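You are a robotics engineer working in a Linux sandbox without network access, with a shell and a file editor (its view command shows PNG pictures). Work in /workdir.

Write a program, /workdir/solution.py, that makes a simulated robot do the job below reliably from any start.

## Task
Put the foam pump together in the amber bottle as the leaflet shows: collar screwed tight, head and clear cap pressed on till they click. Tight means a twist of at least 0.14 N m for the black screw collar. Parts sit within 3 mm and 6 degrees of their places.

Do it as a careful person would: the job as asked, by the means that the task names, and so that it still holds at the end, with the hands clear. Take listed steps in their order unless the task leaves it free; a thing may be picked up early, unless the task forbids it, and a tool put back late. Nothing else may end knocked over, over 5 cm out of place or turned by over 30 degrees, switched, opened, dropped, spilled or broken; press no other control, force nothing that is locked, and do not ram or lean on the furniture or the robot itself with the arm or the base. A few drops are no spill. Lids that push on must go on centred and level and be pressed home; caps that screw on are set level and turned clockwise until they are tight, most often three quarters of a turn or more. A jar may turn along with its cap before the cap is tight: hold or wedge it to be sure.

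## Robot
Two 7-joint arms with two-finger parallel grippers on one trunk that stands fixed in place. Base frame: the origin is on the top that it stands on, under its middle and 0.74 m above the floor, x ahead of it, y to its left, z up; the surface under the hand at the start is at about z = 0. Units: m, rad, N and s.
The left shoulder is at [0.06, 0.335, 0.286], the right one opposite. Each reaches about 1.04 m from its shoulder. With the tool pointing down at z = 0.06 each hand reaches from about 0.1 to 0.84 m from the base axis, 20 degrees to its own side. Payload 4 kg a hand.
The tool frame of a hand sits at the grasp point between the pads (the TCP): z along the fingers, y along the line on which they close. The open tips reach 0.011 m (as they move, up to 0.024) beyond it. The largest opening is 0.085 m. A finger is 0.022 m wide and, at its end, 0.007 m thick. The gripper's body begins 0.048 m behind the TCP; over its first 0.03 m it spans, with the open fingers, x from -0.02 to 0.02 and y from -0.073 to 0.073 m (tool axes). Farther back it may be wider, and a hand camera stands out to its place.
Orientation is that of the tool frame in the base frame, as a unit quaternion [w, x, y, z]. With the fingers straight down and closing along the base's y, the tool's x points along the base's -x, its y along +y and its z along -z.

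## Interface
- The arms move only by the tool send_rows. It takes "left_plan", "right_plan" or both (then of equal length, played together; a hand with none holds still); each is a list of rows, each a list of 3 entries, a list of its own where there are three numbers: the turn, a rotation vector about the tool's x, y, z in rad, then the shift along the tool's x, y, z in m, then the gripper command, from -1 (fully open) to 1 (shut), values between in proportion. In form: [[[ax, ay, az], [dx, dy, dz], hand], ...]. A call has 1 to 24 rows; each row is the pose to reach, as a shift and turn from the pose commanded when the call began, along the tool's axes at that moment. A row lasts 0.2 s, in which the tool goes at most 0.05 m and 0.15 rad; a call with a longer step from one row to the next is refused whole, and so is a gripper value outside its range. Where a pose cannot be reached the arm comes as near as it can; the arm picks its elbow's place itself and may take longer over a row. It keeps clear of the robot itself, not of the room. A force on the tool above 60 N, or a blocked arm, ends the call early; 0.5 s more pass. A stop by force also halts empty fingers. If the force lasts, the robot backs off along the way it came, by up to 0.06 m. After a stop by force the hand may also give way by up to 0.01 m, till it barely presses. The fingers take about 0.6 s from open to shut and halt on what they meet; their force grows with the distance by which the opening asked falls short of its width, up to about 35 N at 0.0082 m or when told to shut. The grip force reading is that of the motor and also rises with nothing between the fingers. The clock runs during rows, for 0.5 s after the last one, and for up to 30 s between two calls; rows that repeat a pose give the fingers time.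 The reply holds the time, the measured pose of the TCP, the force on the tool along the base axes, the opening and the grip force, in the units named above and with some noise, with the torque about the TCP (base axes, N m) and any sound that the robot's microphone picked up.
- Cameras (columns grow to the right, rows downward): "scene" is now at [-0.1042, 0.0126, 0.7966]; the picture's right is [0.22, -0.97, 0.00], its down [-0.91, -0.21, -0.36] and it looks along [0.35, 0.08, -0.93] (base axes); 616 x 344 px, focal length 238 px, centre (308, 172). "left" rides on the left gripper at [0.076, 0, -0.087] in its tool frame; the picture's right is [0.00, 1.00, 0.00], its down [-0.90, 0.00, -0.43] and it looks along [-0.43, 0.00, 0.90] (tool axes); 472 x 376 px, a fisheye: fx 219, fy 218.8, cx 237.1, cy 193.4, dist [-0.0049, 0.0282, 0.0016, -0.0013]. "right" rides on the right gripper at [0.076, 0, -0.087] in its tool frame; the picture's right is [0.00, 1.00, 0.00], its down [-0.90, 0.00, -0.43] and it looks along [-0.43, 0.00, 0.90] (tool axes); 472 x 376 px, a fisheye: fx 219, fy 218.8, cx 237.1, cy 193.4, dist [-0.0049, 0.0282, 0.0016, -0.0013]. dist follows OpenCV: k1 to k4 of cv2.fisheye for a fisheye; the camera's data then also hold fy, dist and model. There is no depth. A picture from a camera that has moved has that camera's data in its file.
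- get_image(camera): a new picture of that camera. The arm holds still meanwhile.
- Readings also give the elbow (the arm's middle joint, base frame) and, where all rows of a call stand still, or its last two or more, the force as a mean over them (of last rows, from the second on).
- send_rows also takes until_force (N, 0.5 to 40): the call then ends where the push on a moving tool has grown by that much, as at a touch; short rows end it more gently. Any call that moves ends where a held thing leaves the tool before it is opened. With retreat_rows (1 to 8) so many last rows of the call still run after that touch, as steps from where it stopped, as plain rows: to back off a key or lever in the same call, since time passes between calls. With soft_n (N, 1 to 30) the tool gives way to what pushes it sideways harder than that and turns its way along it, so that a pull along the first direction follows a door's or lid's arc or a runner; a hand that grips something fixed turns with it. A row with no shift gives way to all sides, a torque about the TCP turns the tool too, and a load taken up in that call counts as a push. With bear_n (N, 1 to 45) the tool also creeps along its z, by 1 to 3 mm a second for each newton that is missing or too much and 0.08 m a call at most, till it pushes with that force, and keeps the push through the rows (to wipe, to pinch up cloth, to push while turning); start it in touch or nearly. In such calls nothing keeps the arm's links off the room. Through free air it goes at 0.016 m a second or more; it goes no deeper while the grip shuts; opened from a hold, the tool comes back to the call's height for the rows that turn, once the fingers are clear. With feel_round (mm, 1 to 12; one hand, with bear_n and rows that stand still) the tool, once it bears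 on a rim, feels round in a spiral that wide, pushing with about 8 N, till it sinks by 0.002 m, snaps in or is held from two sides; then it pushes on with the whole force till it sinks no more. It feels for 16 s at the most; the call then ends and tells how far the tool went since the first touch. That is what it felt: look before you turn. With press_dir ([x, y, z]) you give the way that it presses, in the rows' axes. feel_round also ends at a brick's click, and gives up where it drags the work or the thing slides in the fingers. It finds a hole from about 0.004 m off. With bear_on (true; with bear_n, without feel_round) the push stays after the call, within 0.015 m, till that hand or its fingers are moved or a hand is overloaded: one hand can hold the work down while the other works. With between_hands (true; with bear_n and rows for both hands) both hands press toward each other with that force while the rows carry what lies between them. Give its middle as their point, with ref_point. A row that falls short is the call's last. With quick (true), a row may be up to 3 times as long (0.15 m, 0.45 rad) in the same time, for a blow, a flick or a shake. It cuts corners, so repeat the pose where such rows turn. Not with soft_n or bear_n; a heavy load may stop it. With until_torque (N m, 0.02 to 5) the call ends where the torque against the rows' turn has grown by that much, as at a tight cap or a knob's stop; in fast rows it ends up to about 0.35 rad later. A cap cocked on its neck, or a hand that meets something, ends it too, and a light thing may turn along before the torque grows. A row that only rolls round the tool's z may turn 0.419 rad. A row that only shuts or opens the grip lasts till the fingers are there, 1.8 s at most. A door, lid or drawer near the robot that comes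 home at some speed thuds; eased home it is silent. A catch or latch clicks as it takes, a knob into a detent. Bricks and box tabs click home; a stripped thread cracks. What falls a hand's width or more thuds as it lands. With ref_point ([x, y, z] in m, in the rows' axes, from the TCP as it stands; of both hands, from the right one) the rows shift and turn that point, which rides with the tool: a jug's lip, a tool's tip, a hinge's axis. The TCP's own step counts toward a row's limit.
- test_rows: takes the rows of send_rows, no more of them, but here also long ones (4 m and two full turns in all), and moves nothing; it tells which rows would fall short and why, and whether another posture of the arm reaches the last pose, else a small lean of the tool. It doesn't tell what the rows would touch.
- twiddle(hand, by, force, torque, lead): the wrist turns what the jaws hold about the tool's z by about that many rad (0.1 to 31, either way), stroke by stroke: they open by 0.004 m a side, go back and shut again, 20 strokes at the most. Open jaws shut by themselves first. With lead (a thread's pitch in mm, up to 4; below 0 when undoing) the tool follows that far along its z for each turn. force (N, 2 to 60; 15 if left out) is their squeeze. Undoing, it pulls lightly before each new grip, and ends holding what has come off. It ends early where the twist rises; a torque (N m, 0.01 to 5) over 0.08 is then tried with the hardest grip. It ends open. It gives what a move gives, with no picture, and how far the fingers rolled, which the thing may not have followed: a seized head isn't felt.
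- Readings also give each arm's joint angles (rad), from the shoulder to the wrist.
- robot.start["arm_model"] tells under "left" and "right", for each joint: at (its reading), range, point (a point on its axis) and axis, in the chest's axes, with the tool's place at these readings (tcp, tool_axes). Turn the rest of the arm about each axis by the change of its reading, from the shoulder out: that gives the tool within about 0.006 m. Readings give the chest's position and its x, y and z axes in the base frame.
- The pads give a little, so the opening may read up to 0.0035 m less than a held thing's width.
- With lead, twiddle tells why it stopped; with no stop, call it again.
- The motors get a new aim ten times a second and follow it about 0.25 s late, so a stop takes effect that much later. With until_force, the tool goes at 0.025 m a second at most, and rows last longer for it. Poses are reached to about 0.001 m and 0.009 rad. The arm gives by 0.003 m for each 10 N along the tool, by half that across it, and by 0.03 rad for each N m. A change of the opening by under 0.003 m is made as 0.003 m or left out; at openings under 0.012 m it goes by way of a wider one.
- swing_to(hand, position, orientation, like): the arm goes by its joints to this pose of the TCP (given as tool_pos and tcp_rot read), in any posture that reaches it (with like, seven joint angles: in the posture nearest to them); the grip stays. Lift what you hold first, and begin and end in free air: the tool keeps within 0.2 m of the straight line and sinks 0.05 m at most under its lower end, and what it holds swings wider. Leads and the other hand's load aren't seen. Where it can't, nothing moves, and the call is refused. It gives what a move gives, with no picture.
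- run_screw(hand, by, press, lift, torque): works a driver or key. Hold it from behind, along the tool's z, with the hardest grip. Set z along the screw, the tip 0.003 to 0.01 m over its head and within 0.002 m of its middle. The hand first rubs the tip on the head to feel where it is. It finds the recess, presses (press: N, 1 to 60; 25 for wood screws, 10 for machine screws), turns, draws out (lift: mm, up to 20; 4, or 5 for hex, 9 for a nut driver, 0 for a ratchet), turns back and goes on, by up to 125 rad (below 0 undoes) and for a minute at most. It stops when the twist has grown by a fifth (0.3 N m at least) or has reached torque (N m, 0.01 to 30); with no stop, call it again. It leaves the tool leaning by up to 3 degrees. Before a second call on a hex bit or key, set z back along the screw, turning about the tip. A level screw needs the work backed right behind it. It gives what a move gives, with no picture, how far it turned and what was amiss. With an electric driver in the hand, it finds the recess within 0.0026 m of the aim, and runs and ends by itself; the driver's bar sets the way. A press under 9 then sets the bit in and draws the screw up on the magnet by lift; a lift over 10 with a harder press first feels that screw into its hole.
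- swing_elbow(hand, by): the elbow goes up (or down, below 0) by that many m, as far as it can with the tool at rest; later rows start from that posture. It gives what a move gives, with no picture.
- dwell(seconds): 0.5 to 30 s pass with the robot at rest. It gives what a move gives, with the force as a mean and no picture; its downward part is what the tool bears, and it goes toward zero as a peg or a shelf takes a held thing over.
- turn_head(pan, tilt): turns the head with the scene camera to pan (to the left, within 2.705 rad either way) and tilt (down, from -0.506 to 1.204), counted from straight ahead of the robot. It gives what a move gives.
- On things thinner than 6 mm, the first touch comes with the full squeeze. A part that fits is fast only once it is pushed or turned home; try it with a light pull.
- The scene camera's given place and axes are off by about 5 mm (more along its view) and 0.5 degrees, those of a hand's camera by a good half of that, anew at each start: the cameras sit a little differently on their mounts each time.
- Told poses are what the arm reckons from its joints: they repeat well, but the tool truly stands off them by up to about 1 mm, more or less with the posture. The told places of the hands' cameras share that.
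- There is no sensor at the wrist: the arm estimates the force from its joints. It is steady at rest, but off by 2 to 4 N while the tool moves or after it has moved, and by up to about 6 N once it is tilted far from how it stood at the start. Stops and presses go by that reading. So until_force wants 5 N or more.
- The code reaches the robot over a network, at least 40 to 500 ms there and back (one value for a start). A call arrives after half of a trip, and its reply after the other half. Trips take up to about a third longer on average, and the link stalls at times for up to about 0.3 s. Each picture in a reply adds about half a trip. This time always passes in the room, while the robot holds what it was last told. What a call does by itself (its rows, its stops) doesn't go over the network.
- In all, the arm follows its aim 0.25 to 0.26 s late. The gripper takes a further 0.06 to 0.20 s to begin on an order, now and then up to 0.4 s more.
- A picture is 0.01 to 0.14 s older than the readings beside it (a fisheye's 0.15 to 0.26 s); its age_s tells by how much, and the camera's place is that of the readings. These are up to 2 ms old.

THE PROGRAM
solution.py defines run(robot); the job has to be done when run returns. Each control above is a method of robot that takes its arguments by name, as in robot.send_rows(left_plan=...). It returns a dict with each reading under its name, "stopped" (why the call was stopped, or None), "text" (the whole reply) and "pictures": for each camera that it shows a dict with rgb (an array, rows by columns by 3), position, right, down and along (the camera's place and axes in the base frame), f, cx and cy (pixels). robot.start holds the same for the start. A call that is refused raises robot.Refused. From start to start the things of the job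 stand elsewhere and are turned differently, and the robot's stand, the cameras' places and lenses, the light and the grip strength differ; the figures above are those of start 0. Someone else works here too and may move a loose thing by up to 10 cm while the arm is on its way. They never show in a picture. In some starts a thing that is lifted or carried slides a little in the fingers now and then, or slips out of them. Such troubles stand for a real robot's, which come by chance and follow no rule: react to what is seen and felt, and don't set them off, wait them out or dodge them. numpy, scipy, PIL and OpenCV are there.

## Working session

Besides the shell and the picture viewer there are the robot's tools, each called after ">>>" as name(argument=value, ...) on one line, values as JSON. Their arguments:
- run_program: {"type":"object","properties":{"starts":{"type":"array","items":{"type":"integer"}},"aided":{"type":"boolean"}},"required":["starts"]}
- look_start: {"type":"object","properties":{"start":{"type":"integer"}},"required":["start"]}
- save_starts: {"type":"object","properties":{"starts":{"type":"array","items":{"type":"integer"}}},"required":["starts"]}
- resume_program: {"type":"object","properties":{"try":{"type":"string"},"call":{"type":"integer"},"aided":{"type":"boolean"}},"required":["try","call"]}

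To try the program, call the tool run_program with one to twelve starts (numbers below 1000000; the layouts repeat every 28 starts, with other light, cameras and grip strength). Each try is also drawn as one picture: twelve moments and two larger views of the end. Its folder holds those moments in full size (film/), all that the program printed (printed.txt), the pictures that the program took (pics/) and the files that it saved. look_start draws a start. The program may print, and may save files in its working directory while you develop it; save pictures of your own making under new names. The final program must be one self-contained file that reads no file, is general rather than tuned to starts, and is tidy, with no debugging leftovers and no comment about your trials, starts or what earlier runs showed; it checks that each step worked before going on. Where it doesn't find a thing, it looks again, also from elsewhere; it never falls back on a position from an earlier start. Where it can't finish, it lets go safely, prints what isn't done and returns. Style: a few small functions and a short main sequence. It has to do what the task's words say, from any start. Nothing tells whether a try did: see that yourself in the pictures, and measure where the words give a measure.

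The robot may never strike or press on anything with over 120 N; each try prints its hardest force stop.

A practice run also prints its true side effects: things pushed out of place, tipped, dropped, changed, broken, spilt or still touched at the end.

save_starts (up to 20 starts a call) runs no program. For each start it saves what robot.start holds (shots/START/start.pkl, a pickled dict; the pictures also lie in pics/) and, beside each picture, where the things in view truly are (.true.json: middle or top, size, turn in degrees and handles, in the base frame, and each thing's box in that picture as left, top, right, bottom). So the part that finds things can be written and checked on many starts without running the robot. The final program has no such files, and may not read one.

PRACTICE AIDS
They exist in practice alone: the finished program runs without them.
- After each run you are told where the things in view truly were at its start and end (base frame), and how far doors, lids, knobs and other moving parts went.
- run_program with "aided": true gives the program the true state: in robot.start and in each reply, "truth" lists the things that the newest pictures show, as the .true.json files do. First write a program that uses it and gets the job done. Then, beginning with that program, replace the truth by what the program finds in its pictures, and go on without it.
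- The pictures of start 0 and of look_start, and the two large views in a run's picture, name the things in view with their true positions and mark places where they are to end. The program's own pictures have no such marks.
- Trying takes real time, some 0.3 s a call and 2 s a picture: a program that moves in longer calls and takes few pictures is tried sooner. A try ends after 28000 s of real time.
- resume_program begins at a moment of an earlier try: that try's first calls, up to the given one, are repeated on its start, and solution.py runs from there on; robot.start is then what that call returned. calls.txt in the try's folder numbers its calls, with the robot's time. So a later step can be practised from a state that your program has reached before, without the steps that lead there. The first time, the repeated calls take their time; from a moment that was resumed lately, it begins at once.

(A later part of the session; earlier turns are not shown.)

```bash
cd /workdir && cat src/e_plan.py src/f_bench.py
```

```text
# ---------------------------------------------------------------- planning grasps

@dataclass
class Grasp:
    tool: np.ndarray          # the tool's pose in the part's frame
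    band: Band
    opening: float
    cost: float


def holds(band, tilt):
    """Tool poses at this tilt from a part's axis that hold the band, and what each lacks of a perfect hold."""
    heights = [band.low + 0.0102] if band is WALL else np.arange(band.low - 0.006, band.high + 0.008, 0.002)
    backs = np.arange(0, 0.011, 0.002) * np.sign(np.sin(tilt)) if abs(np.sin(tilt)) > 0.1 else [0]
    tools = pose([(-back, 0.0146 * (band is WALL), height) for back in backs for height in heights])
    tools = tools @ turn(Y, -tilt) @ TOOL_DOWN @ pose([0, 0, 0.01 - tip_reach(band.width)])
    x, _, z = np.moveaxis(carry(inv(tools), np.outer(np.linspace(band.low, band.high, 15), Z)), -1, 0)
    behind = tip_reach(band.width) - z
    inside = np.min([0.011 - np.abs(x), behind, 0.037 - behind], 0)
    depth, length = inside.max(-1), (inside > 0).mean(-1) * (band.high - band.low)
    lack = 2 * np.maximum(0, 1 - depth / 0.008) + np.maximum(0, 1 - length / 0.014) + np.maximum(0, 3 - length / 0.002)
    good = (depth > 0.0025) & (length > min(0.005, 0.8 * (band.high - band.low)))
    return tools[good], lack[good]


def release_height(part, width, tools, below, room=1.5 * MM):
    """How far above its seat the part has to be let go for the fingers to clear what is below."""
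    hand = np.vstack([hand_points(width), hand_points(width + 0.008)])
    heights = np.r_[np.arange(0, part.drop + MM / 2, MM), np.inf]
    clear = [gap(carry(lifted(tools, part.seat + part.proud + h), hand), below) > room - 2.5 * MM * (part is SEAL) for h in heights[:-1]]
    return heights[np.argmax(clear + [np.full(np.shape(clear[0]), True)], 0)]


def approach(tool):
    return pose(0.05 * unit(Z - tool[..., :3, 2])) @ tool


def best_grasp(part, band, place, options, costs, solids):
    """The cheapest of some like tool poses, if any fits, counting also how narrowly the hand gets there."""
    own = [] if band is WALL else moved(place, part.solids)
    wider = [(frame, half) for frame, half in own if half[0] > band.width / 2 + MM or np.isfinite(half[1]) and not len(band.azimuths)]
    tools, least = place @ options, (0.5 if band is WALL else 1.2) * MM
    shut = gap(carry(tools, hand_points(band.width)), solids + wider)
    order = np.argsort(costs + 100 * np.maximum(0, 0.005 - shut) + 100 * (shut < least))[:4]
    order, found = order[shut[order] > least], []
    for play in ((0.005,) if band is WALL else (0.009, 0.006, 0.004)) if len(order) else ():
        opening = band.width + 2 * play
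        way = np.linspace(tools[order], approach(tools[order]), 5)
        room = np.minimum(gap(carry(way, hand_points(opening)), solids + own).min(0), shut[order])
        total = costs[order] + 100 * np.maximum(0, 0.005 - room) + 20 * np.maximum(0, 0.012 - room) + 40 * (0.009 - play)
        found += [Grasp(options[i], band, opening, cost) for i, cost, fits in zip(order, total, room > least) if fits]
        if room[0] > 0.005:
            break
    return sorted(found, key=lambda grasp: grasp.cost)[:1]


def grasps(part, place, solids, below=None):
    """Grasps of a part where it lies, cheapest first; with below, only such as can also put it into the bottle."""
    solids = nearby(solids + MAST + ARM_BASES, place[:3, 3], 0.3)
    kinds, found, drops = [], [], {}
    for band in part.bands:
        for tilt in [0] if band is WALL else np.radians(np.arange(-165, 181, 15)):
            tools, lack = holds(band, tilt)
            azimuths = band.azimuths if len(band.azimuths) else np.arctan2(place[2, 1], place[2, 0]) + around(24)
            for frame in band.frame @ turn(Z, azimuths) if len(tools) else []:
                up = (place @ frame @ tools[0])[2, :3]
                if up[2] < 0.01 and abs(up[1]) < 0.45:
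                    awkward = 0.8 * (1 + up[2]) + 0.25 * abs(tilt) + 1.5 * max(0, -up[0]) + 2 * abs(up[1])
                    kinds.append((band, tilt, frame @ tools, lack + awkward))
    for band, tilt, options, costs in sorted(kinds, key=lambda kind: kind[3].min()):
        found.sort(key=lambda grasp: -grasp.cost)
        while found and found[-1].cost < costs.min() + 0.3:
            yield found.pop()
        if (band, tilt) not in drops:
            drops[band, tilt] = 0 if below is None else release_height(part, band.width, options, below)
        costs = costs + 30 * drops[band, tilt]
        if costs.min() < np.inf:
            found += best_grasp(part, band, place, options[costs < np.inf], costs[costs < np.inf], solids)
    yield from sorted(found, key=lambda grasp: grasp.cost)


# ---------------------------------------------------------------- the two arms in the room

def best_of(options, count):
    """The cheapest of the first few options that exist; an option begins with its cost."""
    return min(itertools.islice(filter(None, options), count), key=lambda option: option[0], default=None)


class Bench:
    """The arms, what is known of the room and the things, and moves that keep clear of them."""

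    def __init__(self, robot):
        self.clues = {}       # where parts were when they got lost
        self.robot, self.arms = robot, [Arm(robot, side, self.clues) for side in ("left", "right")]
        self.room, self.table = list(TABLE), None
        self.places, self.parking = {}, {}
        self.fitted = {}      # the parts in the bottle, with the heights of their feet

    def other(self, arm):
        return self.arms[arm is self.arms[0]]

    def holder(self):
        return next((arm for arm in self.arms if arm.part), None)

    def whereabouts(self, thing):
        """The point of the table over which a thing was last known to be."""
        point = middle_of(thing, self.places[thing]) if thing in self.places else self.clues.get(thing, self.station(thing)[:3, 3])
        return point * [1, 1, 0]

    def station(self, part):
        return self.places[BOARD] @ pose(MM * np.array(STATIONS[part]))

    def on_bottle(self, part):
        return part in self.fitted or not self.holder() and norm(self.whereabouts(part) - self.whereabouts(BOTTLE)) < 0.035

    def clicked(self):
        return any(arm.clicked for arm in self.arms)

    def stack(self):
        """The bottle and the parts put in so far, in the bottle's frame."""
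        return BOTTLE.solids + SHOULDER + [solid for part, height in self.fitted.items() for solid in moved(pose(height * Z), part.solids)]

    def things(self, *without):
        shapes = {BOTTLE: self.stack(), LEAFLET: EASEL}
        return [solid for thing, place in self.places.items() if thing not in without for solid in moved(place, shapes.get(thing, thing.solids))]

    def solids(self, *without):
        return self.room + self.things(*without)

    def reach(self, arm, tools, solids, other=None):
        """Cost and posture for the first of some tool poses, such that the rest follow from it by short moves."""
        first = q = arm.chain.postures(tools[0])
        if not len(first):
            return None
        other = self.parked_balls(self.other(arm)) if other is None else other
        bulk, room, slack = np.array([ball for ball in hand_balls(0.05) if ball[3] > 0.02]), np.ones(len(q)), np.ones(len(q))
        for tool in tools:
            q, there = arm.chain.follow(q, tool)
            room = np.minimum(room, np.where(there, arm.clearance(q, solids, other, bulk), -1))
            slack = np.minimum(slack, arm.chain.slack(q))
            good = (room > 0.003) & (slack > 0.04)
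            first, q, room, slack = first[good], q[good], room[good], slack[good]
            if not len(q):
                return None
        travel = norm((first - arm.q) * JOINT_WEIGHTS, axis=1)
        detour = np.maximum(0, -arm.clearance((first + arm.q) / 2, solids, other, bulk))
        cost = 0.12 * travel + 5 * detour + 25 * np.maximum(0, 0.04 - room) + 3 * np.maximum(0, 0.3 - slack) + 2 * np.maximum(0, 0.4 - np.abs(q[:, 5]))
        cost += sum(np.maximum(0, 2 - norm((first - posture) * JOINT_WEIGHTS, axis=1)) for posture in arm.shunned)
        return cost.min(), first[cost.argmin()]

    def clearance(self, arm):
        solids, other, hand = self.solids(), self.other(arm).balls(), arm.hand()
        return lambda q: arm.clearance(q, solids, other, hand)

    def way(self, arm, q, margins=(0.025, 0.018, 0.012, 0.008), rounds=60):
        return next(filter(None, (route(arm.chain, arm.q, q, self.clearance(arm), margin, rounds) for margin in margins)), [])

    def go(self, arm, q):
        """Swing an arm to a posture by a free way, found anew where the arm leaves the planned one."""
        target = arm.chain.forward(q[None])[0][0]
        for attempt in range(4):
            if attempt:
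                side = arm.chain.within(arm.q + 0.25 * random.standard_normal((40, 7)))
                all(map(arm.swing, self.way(arm, side[self.clearance(arm)(side).argmax()], rounds=10)))
            all(map(arm.swing, self.way(arm, q)))
            if np.abs(arm.tool - target).max() < 0.02:
                return
        arm.shunned.append(q)
        raise Trouble(f"no free way for the {arm.side} arm")

    def furnish(self, table):
        """Take the room from the table's outline: an edge far from the arms' bases stands at a wall with a shelf."""
        self.table, (frame, half) = block(table, [0.8, 1.22, 1]), (table, TOP.solids[0][1])
        for axis, sign in itertools.product((0, 1), (1, -1)):
            out = sign * frame[:3, axis]
            edge, facing = frame[:3, 3] @ out + half[axis], turn(Z, np.arctan2(out[1], out[0]))
            self.room.append(block(facing @ pose([edge + 0.95, 0, 0]), [1, 6, 6]))
            if min(edge - base[:3, 3] @ out for base, _ in ARM_BASES) > 0.15:
                fixtures = block(facing @ pose([edge + 0.5, 0, 0]), [1, 6, 6]), block(facing @ pose([edge + 0.3, 0, 1.645]), [1, 6, 2])
                self.room += [solid for solid in fixtures if min(gap(arm.balls(), [solid]) for arm in self.arms) > -0.025]
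        for arm in self.arms:
            if distance(arm.chain.points[3], self.room) < 0.08:
                (arm.chain.high if arm.q[1] < 0 else arm.chain.low)[1] = 0

    def choose_parking(self, arm):
        """A roomy, compact posture away from the work, and easy to get to from the way the arm stands."""
        q = arm.chain.within(arm.q + random.standard_normal((5000, 7)) * [0.9, 0.5, 0.8, 0.5, 0.5, 0.5, 0])
        tool, joints, _ = arm.chain.forward(q)
        balls = np.concatenate([link_balls(tool, joints), tool[:, None, :, 3] * [1, 1, 1, 0.05]], 1)
        span = norm(balls[..., :2] - arm.chain.points[0][:2], axis=2).max(1)
        fit = (span < 0.42) & (balls[..., 2].min(1) > 0.22) & (balls[..., 2].max(1) < 0.8) & (tool[:, 2, 3] < 0.6)
        q, balls = q[fit], balls[fit]
        room = arm.clearance(q, self.solids(), self.other(arm).balls(), hand_balls(OPEN))
        work = (self.places[BOARD][:3, 3] + self.places[BOTTLE][:3, 3]) / 2
        away = np.minimum(distance(balls[..., :3], [rod(work, work + 0.6 * Z, 0)]), 0.5)
        merit = away.mean(1) + away[:, 4:].min(1) + 10 * np.minimum(room, 0.04) - 0.05 * norm(q - arm.q, axis=1)
        self.parking[arm] = next((own for own in q[np.argsort(-merit)[:30]] if self.way(arm, own, [0.02], 5)), arm.q)

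    def parked_balls(self, arm):
        tool, joints, _ = arm.chain.forward(self.parking[arm][None])
        return np.vstack([link_balls(tool, joints)[0], carry(tool[0], hand_balls(OPEN))])

    def parked(self, arm):
        return np.abs(arm.q - self.parking[arm]).max() < 0.2

    def park(self, arm):
        if not self.parked(arm):
            self.go(arm, self.parking[arm])

    def send(self, arm, q):
        """Bring one arm to a posture with the other out of its way."""
        self.park(self.other(arm))
        self.go(arm, q)

    def plan_look(self, point, span, leans, arms, dislike, other=None):
        """Cost, arm and posture for a clear sight of a point; dislike puts a cost on the direction that it is seen from."""
        solids, screens = self.solids(), [solid for solid in self.things() if norm((solid[0][:3, 3] - point)[:2]) > 0.02]

        def option(arm):
            frame = turn(Z, random.uniform(0, 7)) @ turn(Y, random.uniform(*leans)) @ turn(Z, random.uniform(0, 7))
            eye = point + span * frame[:3, 2]
            tool = pose(eye) @ frame @ TOOL_DOWN @ turn(Y, 0.15) @ pose(-CAMERA_PLACE)
            hand, sight = carry(tool, arm.hand()), [rod(eye, point + 0.05 * frame[:3, 2], 0.01)]
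            clear = first_hit(eye, -frame[None, :3, 2], screens + MAST + ARM_BASES)[0] > span - 0.04 and gap(hand, solids + MAST + ARM_BASES) > 0.025
            found = clear and (other is None or min(apart(hand, other) - 0.03, gap(other, sight)) > 0) and self.reach(arm, [tool], solids, other)
            if found and gap(link_balls(*arm.chain.forward(found[1][None])[:2])[0], sight) > 0:
                return found[0] + dislike(frame[:3, 2]) + 0.5 * (not self.parked(self.other(arm))), arm, found[1]
        return best_of((option(arm) for _ in range(200) for arm in arms), 16)

    def plan_pick(self, arm, part, grasp):
        tool = self.places[part] @ grasp.tool
        return self.reach(arm, [approach(tool), tool, lifted(tool, self.lift(part))], self.solids(part))

    def lift(self, part):
        """How far a part has to rise to come free of what it stands on or in."""
        balls, heights = carry(self.places[part], balls_of(part.solids)), np.arange(0.04, 0.14, 0.01)
        free = gap(carry(pose(np.outer(heights, Z)), balls), self.solids(part)) > 0.005
        return heights[np.argmax(free)]

    def plan_put(self, arm, part, grasp, count=24):
        """Cost, posture and the part's pose at its seat."""
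        solids, hand = self.solids(part, BOTTLE), hand_balls(grasp.band.width + 0.008)
        rise = self.hover_height(part)

        def option(yaw):
            seat = lifted(self.places[BOTTLE], part.seat) @ turn(Z, yaw)
            tools = lifted(seat @ grasp.tool, np.array([rise, 0.0, 0.05]))
            found = gap(carry(tools, hand), solids + MAST + ARM_BASES).min() > 0.008 and self.reach(arm, tools, solids)
            return found and (*found, seat)
        return best_of(map(option, around(24)[np.arange(24) * 7 % 24]), count)

    def hover_height(self, part):
        """How far above its seat a part is well clear of the bottle and what sticks out of it."""
        return top_of(self.stack()) + 0.025 - part.seat

    def plan_direct(self, part):
        """Cost, arm, grasp and posture for taking a part so that it can go straight into the bottle."""
        puts = {}

        def option(grasp, arm):
            pick, key = self.plan_pick(arm, part, grasp), (arm, *np.round(grasp.tool[2, :3], 2))
            if pick and key not in puts:
                puts[key] = self.plan_put(arm, part, grasp, 3)
            return pick and puts[key] and (grasp.cost + pick[0] + puts[key][0], arm, grasp, pick[1])
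        choices = grasps(part, self.places[part], self.solids(part), self.stack())
        return best_of((option(grasp, arm) for grasp in choices for arm in self.arms), 8)

    def free_spots(self, part):
        """Free places on the table, best first: roomy, near the bottle and not too near an arm's base."""
        grid = np.stack(np.meshgrid(np.arange(0.1, 0.6, 0.025), np.arange(-0.6, 0.5, 0.025), [0.012]), -1).reshape(-1, 3)
        things = self.solids(part)[1:] + MAST + ARM_BASES
        room = np.minimum(distance(grid[:, None] + np.outer([0, 0.08], Z), things).min(1), -distance(grid, [self.table]))
        spans = np.array([norm((grid - arm.chain.points[0])[:, :2], axis=1) for arm in self.arms])
        cost = 20 * np.maximum(0, 0.11 - room) + norm(grid - self.places[BOTTLE][:3, 3], axis=1)
        cost += 10 * np.maximum(0, np.abs(spans - 0.46) - 0.17).sum(0) + random.uniform(0, 0.1, len(grid))
        order = np.argsort(cost)
        return grid[order[room[order] > 0.05]][:5] * [1, 1, 0]

    def plan_set_down(self, arm, part, grasp, standing):
        """Cost, posture and the part's pose for setting it on the table, on its foot or else on its side."""
        solids = self.solids(part)
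        hand = np.vstack([hand_points(grasp.band.width), hand_points(grasp.band.width + 0.012)])

        def option(spot, yaw):
            place = pose(spot) @ turn(Z, yaw) @ rest
            tools = lifted(place @ grasp.tool, np.array([0.05, 0.001]))
            clear = gap(carry(tools, hand), solids + MAST + ARM_BASES).min() > 0.5 * MM
            found = clear and self.reach(arm, tools, solids)
            return found and (*found, place)
        rest = np.eye(4) if standing else lying(part) @ turn(Z, -np.arctan2(grasp.tool[1, 2], grasp.tool[0, 2]))
        if (rest @ grasp.tool)[2, 2] < -0.2:
            return best_of(itertools.starmap(option, itertools.product(self.free_spots(part), around(12))), 6)

    def plan_shift(self, part, standing):
        """Cost, arm, grasp and posture for taking a part so that it can be set down in a better way."""
        puts = {}

        def option(grasp, arm):
            pick, key = self.plan_pick(arm, part, grasp), (arm, *np.round(grasp.tool[2], 3))
            if pick and key not in puts:
                puts[key] = self.plan_set_down(arm, part, grasp, standing)
            return pick and puts[key] and (grasp.cost + pick[0] + puts[key][0], arm, grasp, pick[1])
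        choices = grasps(part, self.places[part], self.solids(part))
        return best_of((option(grasp, arm) for grasp in choices for arm in self.arms), 4)

    def plan_above(self, arm, height, other=None, count=12):
        """Cost, arm, posture and tool pose for working straight down on the bottle's axis."""
        solids = self.solids(BOTTLE)

        def option(yaw):
            tool = lifted(self.places[BOTTLE], height) @ turn(Z, yaw) @ TOOL_DOWN
            found = self.reach(arm, lifted(tool, np.array([0.04, -0.01])), solids, other)
            return found and (found[0], arm, found[1], tool)
        return best_of(map(option, around(12)[np.arange(12) * 5 % 12]), count)

    def plan_hold(self, height):
        """Cost, arm, posture and tool pose for holding the bottle from the side so that the other arm can work above it."""
        solids = self.solids(BOTTLE)

        def option(arm, yaw, tilt):
            tool = lifted(self.places[BOTTLE], 0.036) @ turn(Z, yaw) @ turn(Y, tilt) @ TOOL_DOWN @ pose([0, 0, -0.006])
            way = np.array([approach(tool), tool])
            found = gap(carry(way, hand_balls(OPEN)), solids + MAST + ARM_BASES).min() > 0.004 and self.reach(arm, way, solids)
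            return found and (found[0] + 3 * (1.4 - tilt), arm, found[1], tool)

        def shared(cost, arm, q, tool):
            tools, joints, _ = arm.chain.forward(arm.chain.follow(q[None], tool)[0])
            above = self.plan_above(self.other(arm), height, link_balls(tools, joints)[0], 4)
            return above and (cost + above[0], arm, q, tool)
        options = filter(None, itertools.starmap(option, itertools.product(self.arms, around(36), (1.4, 1.25))))
        return best_of(itertools.starmap(shared, sorted(options, key=lambda option: option[0])), 6)
```

```bash
cd /workdir && cat src/g_watch.py
```

```text
# ---------------------------------------------------------------- keeping track of the things

CONVINCING = {TOP: 0.3, LEAFLET: 0.3, BOARD: 0.08, HEAD: 0.06}
PADS_IN_CAMERA = np.array([0, 0.034, 0.104])
SEATED = {SEAL: 0.28, BARREL: 0.21, SPRING: 0.25, PISTON: 0.23, COLLAR: 0.13, GAUZE: 0.15, HEAD: 0.15, CAP: 0.12}


def convincing(thing, find):
    return find.quality > CONVINCING.get(thing, 0.1)


def calibrate(arm, picture):
    """Find how the hand's camera sits on its mount from where it sees the open fingers."""
    view = View(picture, np.zeros((0, 4))).within(arm.tool)
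    pads = fit([Match(PADS, view, [])], np.eye(4), [0.003, 0.003, 0.003, 0, 0, 0.004], blurs=(BLURS[0], *BLURS))
    arm.camera_error = inv(view.frame) @ inv(pads.place) @ view.frame


def picture_of(bench, camera):
    return bench.robot.get_image(camera=camera)["pictures"][camera]


def view_of(bench, picture, arm=None, loaded=True):
    return View(picture, np.vstack([own.balls(loaded) for own in bench.arms]), arm)


def glance(bench, arm):
    return view_of(bench, picture_of(bench, arm.side), arm)


def look(bench, point, span, count, views=(), leans=(0, 0.6), arms=()):
    """Views of a point from several sides, added to those at hand; an arm that holds something does the looking itself."""
    views = list(views)

    def alike(way):
        return 5 * sum(max(0, 0.55 - norm(unit(view.eye - point) - way)) for view in views)
    for _ in range(count):
        plan = bench.plan_look(point, span, leans, arms or [arm for arm in bench.arms if arm.part] or bench.arms, alike)
        if plan:
            with suppress(Trouble):
                bench.send(*plan[1:])
                views.append(glance(bench, plan[1]))
    require(views, "no hand can get a sight of the place")
    return views


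def matches_of(bench, thing, views, place, screens=[]):
    """The thing as it would show among the others, at about this place or in the open."""
    others, shape = MAST[:3] + ARM_BASES + bench.things(thing) + screens, assembly(bench) if thing is BOTTLE else thing
    return [Match(shape, view, others, nearby(others, middle_of(thing, place), 0.04 * (thing is not BOARD))) for view in views]


def assembly(bench):
    """The bottle with what shows of the parts in it, as one thing."""
    frames = [(pose(height * Z), part) for part, height in bench.fitted.items() if part not in (SPRING, CAP)]
    return replace(BOTTLE, solids=BOTTLE.solids + [solid for frame, part in frames for solid in moved(frame, part.solids)],
                   holes=[hole for frame, part in frames[-1:] for hole in moved(frame, part.holes)])


def ground_of(bench):
    return moved(bench.table[0], TOP.solids) + (moved(bench.places[BOARD], BOARD.solids) if BOARD in bench.places else [])


def scan_room(bench):
    """Find the table, the leaflet, the board and roughly the bottle with the head's camera, and with more views where it takes them."""
    views = [view_of(bench, bench.robot.start["pictures"][arm.side], arm) for arm in bench.arms]
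    places, others = {}, MAST[:3] + ARM_BASES
    for pans, tilt in (((-0.9, 0.9, 0), 1.2), ((-1.6, -0.45, 0.45), 1.0), ((-1.2, 1.3, 0), 0.8)):
        for pan in pans:
            bench.robot.turn_head(pan=pan, tilt=tilt)
            views.insert(0, view_of(bench, picture_of(bench, "scene")))
        for thing in (thing for thing in (TOP, LEAFLET, BOARD, BOTTLE) if thing not in places):
            matches = [Match(thing, view, others) for view in (views if thing is LEAFLET else views[:-2])]
            ground = moved(places[TOP], TOP.solids) if TOP in places else TABLE
            find = search(matches, 0.2 * X, 0.8, ground, count=2 if thing is TOP else 5, blurs=BLURS[:2])
            if convincing(thing, find):
                places[thing] = find.place
                others = others + moved(find.place, {TOP: [], LEAFLET: EASEL}.get(thing, thing.solids))
        if len(places) == 4:
            bench.furnish(places.pop(TOP))
            bench.places = places
            return
    raise Trouble("the table, the leaflet, the board and the bottle are not all in sight")


def spot_board(bench, views, shift=0.003):
    """Refit the board, either way round, and seek it anew if it is not where it was; the parts on its stations go with it."""
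    last = bench.places[BOARD]
    matches = matches_of(bench, BOARD, views, last)
    find = fit(matches, last, freedom(BOARD, shift, 3 * shift), blurs=(BLURS[0], *BLURS))
    if shift > 0.005 or not convincing(BOARD, find) and find.length > 300:
        start = find if convincing(BOARD, find) else search(matches, last[:3, 3], 0.15, TABLE)
        find = best_finds([fit(matches, start.place @ turn(Z, yaw), freedom(BOARD, 0.004, 0.01)) for yaw in (0, np.pi)], 1)[0]
    if convincing(BOARD, find) and find.length > 300:
        for thing, place in bench.places.items():
            if distance(middle_of(thing, place) * [1, 1, 0], moved(last, BOARD.solids)) < MM:
                bench.places[thing] = find.place @ inv(last) @ place


def spot(bench, thing, views, centre, radius):
    """Seek the bottle or a part in these views, on its station and on the ground within a circle; tell whether it is there."""
    ground, station = ground_of(bench), bench.station(thing) if thing in PARTS else pose(Z)
    matches = matches_of(bench, thing, views, station)
    find = search(matches, centre, radius, ground, count=3)
    find.place = rested(thing, find.place, ground)
    whole = sum(Match(match.thing, match.view, []).outline(find.place, 0)[1].sum() for match in matches)
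    find.length = max(find.length, 0.6 * whole)      # a find that is mostly hidden proves little
    home = fit(matches, station, freedom(BOARD, 0.7 * MM, 0), blurs=BLURS[1:], rounds=3)
    find = home if home.score > 0.85 * find.score else find
    if convincing(thing, find):
        bench.places[thing] = find.place
    return convincing(thing, find)


def straighten(bench, views):
    """Turn each hand's camera about the pads, which leave that open, till all views agree on the board."""
    matches, used = matches_of(bench, BOARD, views, bench.places[BOARD]), [view.arm for view in views]
    spread = np.hstack([freedom(BOARD, 0.002, 0.01)] + [np.array([0, 0, 0, 0.01, 0.01, 0.004]) * (arm in used) for arm in bench.arms])
    for blur, share in zip((*BLURS, 0.0), (1, 0.5, 0.2, 0.1)):
        board = bench.places[BOARD]
        outlines = [match.outline(board, blur) for match in matches]

        def unpack(changes):
            turns = {arm: nudge(changes[..., k:k + 6], PADS_IN_CAMERA) for arm, k in zip(bench.arms, (6, 12))}
            return nudge(changes[..., :6], board[:3, 3]) @ board, turns

        def rate(changes):
            places, turns = unpack(changes)
            return sum(match.rate(outline, view.frame @ inv(view.frame @ turns[view.arm]) @ places, blur)
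                       for view, match, outline in zip(views, matches, outlines))
        bench.places[BOARD], turns = unpack(climb(rate, share * spread, rounds=10))
        for arm in bench.arms:
            arm.camera_error = arm.camera_error @ turns[arm]
        for view in views:
            view.frame = view.frame @ turns[view.arm]


def survey(bench):
    """Find the board, the bottle and the parts from above, keeping clear of where they may stand."""
    board, known, tube, views = bench.places[BOARD], bench.room, MM * np.r_[STATIONS[BARREL][:2], 0], []
    bench.room = known + [block(board, [0.6, 0.4, 0.14])] + moved(board, [rod(side * tube, side * tube + 0.135 * Z, 0.022) for side in (1, -1)])
    for arm, x in itertools.product(bench.arms, (0.15, 0.05, -0.05, -0.15)):
        with suppress(Trouble):
            views = look(bench, (board @ [x, 0, 0.03, 1])[:3], 0.27, 1, views, arms=[arm])
    bench.room = known
    require(views, "neither hand can get a sight of the board")
    spot_board(bench, views, 0.008)
    straighten(bench, views)
    for thing in (BOTTLE, SEAL, GAUZE, COLLAR, PISTON, BARREL, HEAD, CAP, SPRING):
        spot(bench, thing, views, board[:3, 3], 0.35)


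def locate(bench, thing):
    """Find the bottle or a part where it was last seen, else from farther off all over the table."""
    centre, height = bench.whereabouts(thing), (0.09 if thing is BOTTLE else 0.03) * Z
    with suppress(Trouble):
        views = look(bench, centre + height, 0.2, 2)
        spot_board(bench, views)
        if spot(bench, thing, views, centre, 0.13):
            return
    for step in (0.1, 0.25):
        for point in centre + step * heading(around(4) + random.uniform(0, 2)):
            with suppress(Trouble):
                if distance(point, [bench.table]) < 0 and spot(bench, thing, look(bench, point, 0.3, 2), point, 0.2):
                    near = bench.whereabouts(thing)
                    if spot(bench, thing, look(bench, near + height, 0.2, 2), near, 0.03):
                        return
    raise Trouble(f"the {thing.name} is nowhere to be seen")


def confirm(bench, thing, views, screens=[]):
    """Correct the place of a thing along the ground from fresh views, as far as they show it; it must not have gone."""
    place, doubt = bench.places[thing], 0.0004 if thing is SPRING else 0.002      # the spring's outline is too vague to go by
    find = triangulate(matches_of(bench, thing, views, place, screens), place, [doubt, doubt, 0.001 if views[1:] else 0.0004])
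    if find.length > 60:
        require(convincing(thing, find), f"the {thing.name} is no longer where it was")
        line_up(views, find)
        level = (place - find.place)[2, 3]
        line_up(views, replace(find, misses=[-level * Z] * len(views)))
        bench.places[thing] = lifted(find.place, level)


def watchers(bench, arm):
    """The arms that see a part held over the bottle: the one that holds it, and the other if it can get to look from the side."""
    helper, point = bench.other(arm), (bench.places[BOTTLE] @ [0, 0, top_of(bench.stack()) + 0.02, 1])[:3]
    swept = np.vstack(carry(pose(np.outer([0, 0.5, 1], -bench.hover_height(arm.part) * Z)), arm.balls()))
    plan = bench.plan_look(point, 0.24, (0.9, 1.4), [helper], lambda way: 2 - 2 * abs(way @ arm.tool[:3, 1]), swept)
    with suppress(Trouble):
        if plan:
            bench.go(*plan[1:])
            return [helper, arm]
    return [arm]


def check_hold(bench, arm, views):
    """Correct how the part sits between the fingers, and line the views up on it."""
    close = fingers(arm.width) + moved(inv(arm.tool) @ bench.places[BOTTLE], bench.stack())
    matches = [Match(arm.part, view.within(arm.tool), [], close) for view in views]
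    doubt = [MM, 0.3 * MM + abs(arm.width - arm.grasp.band.width) / 2, MM]
    find = triangulate(matches, inv(arm.grasp.tool), doubt)
    slid = best_finds([fit(matches, find.place, [0.004, 0, 0.004, 0, 0.12, 0], blurs=(BLURS[1], *BLURS[1:])) for _ in range(3)], 1)[0]
    slid = triangulate(matches, slid.place, doubt)
    if slid.score > 1.5 * find.score + 10:
        find = slid
    if convincing(arm.part, find):
        arm.grasp.tool = inv(find.place)
        line_up(views, find)
    for view in views:
        view.within(inv(arm.tool))


def spot_fitted(bench, part, views):
    """The best find of a part at the top of the stack, seated or cocked."""
    guess = lifted(bench.places[BOTTLE], bench.fitted[part])
    below = moved(bench.places[BOTTLE], bench.stack()[:-len(part.solids)])
    matches = [Match(part, view, MAST[:3] + ARM_BASES + bench.things(BOTTLE), below) for view in views]
    starts = [guess @ turn(Z, yaw) for yaw in around(8 if part is HEAD else 1)]
    finds = [fit(matches, start, [MM, MM, 0.002, 0.02, 0.02, 0.3 * (part is HEAD)], blurs=BLURS[1:]) for start in starts]
    if best_finds(finds, 1)[0].quality < 0.15:
        finds += [fit(matches, lifted(guess, rise), [0.003, 0.003, 0.004, 0.15, 0.15, 0.1], blurs=(BLURS[1], *BLURS[1:])) for rise in np.arange(0, 0.03, 0.004)]
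    return best_finds(finds, 1)[0]


def spring_shows(bench, views):
    """Whether the spring's end is seen from above in the barrel, whose empty bore is far darker than its rim."""
    def brightness(view, radius, height):
        ring = carry(bench.places[BOTTLE], radius * heading(around(24)) + height * Z)
        return sample(view.hues, view.pixels(ring)[None])[..., 2].mean()
    return np.mean([brightness(view, 0.0035, 0.118) - brightness(view, 0.013, 0.128) for view in views]) > -1.25


def inspect(bench, part):
    """Make sure from two sides, in doubt from two more, that a part sits in the bottle; tell how far above its seat."""
    views, leans = [], (0.05, 0.25) if part is SPRING else (0.4, 0.9)
    bench.fitted.setdefault(part, part.seat + part.proud)
    bench.places.pop(part, None)
    for _ in range(2):
        views = look(bench, bench.places[BOTTLE][:3, 3] + (part.seat + part.height - 0.02) * Z, 0.18, 2, views, leans)
        confirm(bench, BOTTLE, views)
        find = spot_fitted(bench, part, views)
        top = (inv(bench.places[BOTTLE]) @ find.place @ [0, 0, part.height, 1])[:3] - (part.seat + part.height) * Z
        there = find.quality > SEATED[part] and top[2] > -0.005
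        sits = norm(top[:2]) < 0.004 and top[2] < part.proud + 0.004 and find.place[2, 2] > 0.98
        if spring_shows(bench, views) if part is SPRING else there and sits:
            return top[2]
    del bench.fitted[part]
    bench.clues[part] = bench.places[BOTTLE][:3, 3]
    if there:
        bench.places[part] = find.place
    raise Trouble("it is not in its place")
```

```bash
cd /workdir && cat src/h_task.py
```

```text
# ---------------------------------------------------------------- handling the parts

FIRM = 45.0
SHORT_OF_SEAT = 0.0025
TIGHT = 0.3
PECKS = np.vstack([np.zeros(3), 1.3 * MM * heading(around(6)), 2.6 * MM * heading(around(12))])


def arrive(bench, arm, q, thing, tool):
    """Bring an arm near a thing and look; the tool pose follows the thing to where it now shows."""
    last = bench.places[thing]
    bench.go(arm, q)
    confirm(bench, thing, [glance(bench, arm)])
    return bench.places[thing] @ inv(last) @ tool


def pick(bench, part, arm, grasp, q):
    """Take a part and lift it free."""
    arm.grip(grasp.opening)
    bench.park(bench.other(arm))
    tool = arrive(bench, arm, q, part, bench.places[part] @ grasp.tool)
    arm.move(approach(tool))
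    if part is SEAL and not arm.move(lifted(tool, -0.01), 0.003, TOUCH) and arm.tool[2, 3] < tool[2, 3] - MM:
        deeper = arm.aim[2, 3] + 0.7 * MM - tool[2, 3]      # just clear of what lies inside the ring
        tool, grasp.tool = lifted(tool, deeper), lifted(grasp.tool, deeper)
    arm.move(tool, 0.004) if part is SEAL else arm.ease(tool)
    arm.grasp = grasp
    if norm(arm.tool[:3, 3] - tool[:3, 3]) < 0.002:
        arm.grip(grasp.band.width - grasp.band.squeeze)
    if not (arm.holding() and arm.width < grasp.band.width + 0.003):
        arm.grip(grasp.opening)
        arm.move(approach(tool))
        raise Trouble("the fingers did not get hold of it")
    arm.part, rise = part, bench.lift(part)
    del bench.places[part]
    arm.move(lifted(arm.aim, rise), 0.008)


def let_go(arm):
    """Open the fingers and draw them back along themselves."""
    arm.part = None
    arm.grip(arm.grasp.opening)
    arm.move(arm.aim @ pose(-0.045 * Z), 0.008)


def set_down(bench, arm, stances=(True, False)):
    """Put what the arm holds on a free place on the table, standing if it can, else lying."""
    plan = next(filter(None, (bench.plan_set_down(arm, arm.part, arm.grasp, standing) for standing in stances)), None)
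    require(plan, "there is no way to set it down")
    bench.send(arm, plan[1])
    arm.move(lifted(plan[2] @ arm.grasp.tool, -MM), 0.003, TOUCH)
    bench.places[arm.part] = plan[2]
    let_go(arm)


def fetch(bench, part):
    """The arm that holds the part so that it can go in; a part that lies awkwardly is first set down in a better way."""
    for _ in range(3):
        if not (part in bench.places and bench.on_bottle(part)):
            locate(bench, part)
        plan = bench.plan_direct(part)
        if plan:
            pick(bench, part, *plan[1:])
            return plan[1]
        plan, standing = next(((plan, standing) for standing in (True, False) for plan in [bench.plan_shift(part, standing)] if plan), (None, None))
        require(plan, "neither hand can get at it")
        pick(bench, part, *plan[1:])
        set_down(bench, plan[1], [standing])
    raise Trouble("it keeps lying awkwardly")


def feel_in(arm, tool, pecks):
    """Lower the held part till the tool is at this pose; where it is stopped, lift it a little and try beside. Tell how short it stays."""
    centre, least, peck, height = np.zeros(3), np.inf, 0, arm.aim[2, 3] - tool[2, 3]
    while peck < pecks:
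        aim = pose(centre + PECKS[peck]) @ tool
        arm.move(lifted(aim, height))
        arm.move(lifted(aim, -0.002), 0.003, 2 * TOUCH if arm.part is HEAD else TOUCH)
        short = arm.tool[2, 3] - tool[2, 3]
        if short < SHORT_OF_SEAT:
            break
        if short < least - 0.002:
            centre, least, peck = centre + PECKS[peck], short, 0
        peck, height = peck + 1, short + 0.002
        arm.move(lifted(aim, height))
    return short


def turn_toward(frame, other):
    """The turn about its z that brings a frame nearest to another."""
    axes = frame[:3, :3].T @ other[:3, :3]
    return np.arctan2(axes[1, 0] - axes[0, 1], axes[0, 0] + axes[1, 1])


def release_pose(bench, arm, lookers):
    """The tool's pose for letting go of the held part, from fresh views of it and of the bottle."""
    part, views = arm.part, [view_of(bench, picture_of(bench, own.side), own, loaded=False) for own in lookers]
    check_hold(bench, arm, views)
    confirm(bench, BOTTLE, views, moved(arm.tool @ inv(arm.grasp.tool), part.solids))
    seat = lifted(bench.places[BOTTLE], part.seat) @ turn(Z, turn_toward(bench.places[BOTTLE], arm.aim @ inv(arm.grasp.tool)))
    above = release_height(part, arm.grasp.band.width, arm.grasp.tool, bench.stack(), 0)
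    return lifted(seat @ arm.grasp.tool, part.proud + min(above, part.drop))


def lower(bench, arm):
    """Bring the held part down into its place, looking again each time that it is held up."""
    lookers, hover = watchers(bench, arm), arm.aim[2, 3]
    tool = release_pose(bench, arm, lookers)
    for pecks in (1, 7, len(PECKS)):
        if pecks > 1:
            with suppress(Trouble):
                tool = release_pose(bench, arm, lookers)
        short = feel_in(arm, tool, pecks)
        if short < SHORT_OF_SEAT:
            return
    if short > 0.008:      # any deeper, it might take along what it is stuck on
        arm.move(lifted(arm.aim, hover - arm.aim[2, 3]), 0.008)
        raise Trouble("it does not go in")


def put(bench, arm):
    """Carry the held part over the bottle, feel it into its place and let go; if it slips there, it may be in all the same."""
    part, plan = arm.part, bench.plan_put(arm, arm.part, arm.grasp)
    require(plan, "the hand can't bring it to the bottle")
    bench.send(arm, plan[1])
    arm.clicked = bench.other(arm).clicked = False
    try:
        lower(bench, arm)
    except Trouble:
        if arm.part:
            raise
    if arm.part is SEAL:      # sliding deeper frees the inner finger if the ring clings to it
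        arm.part = None
        arm.grip(0.0135)
        arm.move(lifted(arm.tool, -0.015), 0.002, 30)
    let_go(arm)
    bench.fitted[part] = part.seat + part.proud


def screw_tight(bench):
    """Hold the bottle with one hand and turn the collar with the other until it resists."""
    height = bench.fitted[COLLAR] + 0.009 + tip_reach(0.047)
    plan = bench.plan_hold(height)
    require(plan, "neither hand can hold the bottle")
    _, holder, q, tool = plan
    holder.grip(OPEN)
    bench.park(bench.other(holder))
    tool = arrive(bench, holder, q, BOTTLE, tool)
    holder.move(approach(tool))
    try:
        require(holder.ease(tool), "the hand met something on its way to the bottle")
        holder.grip(0.047)
        require(0.052 < holder.width < 0.06, "the fingers missed the bottle")
        twist_collar(bench, bench.plan_above(bench.other(holder), height, holder.balls()))
    finally:
        holder.grip(OPEN)
        holder.move(approach(tool), 0.008)


def twist_collar(bench, plan):
    require(plan, "the hand can't get above the collar")
    _, arm, q, tool = plan
    arm.grip(0.07)
    tool = arrive(bench, arm, q, BOTTLE, tool)
    arm.move(lifted(tool, 0.04))
    try:
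        require(arm.ease(tool), "the hand met something on its way to the collar")
        for _ in range(3):
            arm.read(bench.robot.twiddle(hand=arm.side, by=20, force=20, torque=TIGHT, lead=3))
            if arm.reply["stopped"]:
                break
        require("torque asked for" in str(arm.reply["stopped"]), "it does not get tight")
    finally:
        arm.grip(0.07)
        arm.move(lifted(arm.aim, 0.05), 0.008)


def press_home(bench, part):
    """Press on the top of a part with the closed fingers until it clicks, keeping the tips from straying as the arm gives."""
    plan = best_of((bench.plan_above(arm, part.seat + part.height + tip_reach(0)) for arm in bench.arms), 2)
    require(plan, "neither hand can get above it")
    _, arm, q, tool = plan
    arm.grip(0)
    bench.park(bench.other(arm))
    tool = arrive(bench, arm, q, BOTTLE, tool)
    arm.move(lifted(tool, 0.015))
    way, unloaded = [arm.aim], arm.force[2]
    while len(way) < 25 and not bench.clicked() and arm.force[2] - unloaded < FIRM:
        stray = ((arm.tool - tool) @ [0, 0, tip_reach(0), 1])[:3] * [1, 1, 0]
        way.append(pose(-1.3 * stray * (arm.force[2] - unloaded > 3) - 0.002 * Z) @ arm.aim)
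        arm.move(way[-1])
    arm.move(way[0], 0.004)
    arm.move(lifted(tool, 0.04))


def recover(bench, part, afresh):
    """Take stock after a trouble: find the bottle again and see whether the part has stayed on it; to start afresh, set it down."""
    locate(bench, BOTTLE)
    if bench.holder() and afresh:
        set_down(bench, bench.holder())
    if bench.on_bottle(part):
        with suppress(Trouble):
            inspect(bench, part)


def add(bench, part):
    """Get one part into its place and make it fast, starting over where a step fails."""
    for attempt in range(8):
        try:
            if attempt:
                recover(bench, part, attempt % 2 == 0)
            if part not in bench.fitted:
                put(bench, bench.holder() or fetch(bench, part))
                inspect(bench, part)
            if part.proud:
                screw_tight(bench) if part is COLLAR else press_home(bench, part)
                bench.fitted[part] = part.seat
                require(inspect(bench, part) < 0.003, "it is not home")
            return
        except Trouble as trouble:
            print(f"{part.name}: {trouble}")
    raise Trouble(f"gave up on the {part.name}")


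def withdraw(bench):
    """Let go of everything and take both hands away."""
    for arm in bench.arms:
        with suppress(Trouble):
            if arm.part:
                set_down(bench, arm)
        with suppress(Trouble):
            if arm in bench.parking:
                bench.park(arm)


def run(robot):
    bench, missing = Bench(robot), list(PARTS)
    try:
        for arm in bench.arms:
            calibrate(arm, robot.start["pictures"][arm.side])
        scan_room(bench)
        for arm in bench.arms:
            bench.choose_parking(arm)
        survey(bench)
        while missing:
            add(bench, missing[0])
            del missing[0]
    except Trouble as trouble:
        print(trouble)
    withdraw(bench)
    print("Not done: " + ", ".join(part.name for part in missing) if missing else "The pump is put together.")
```

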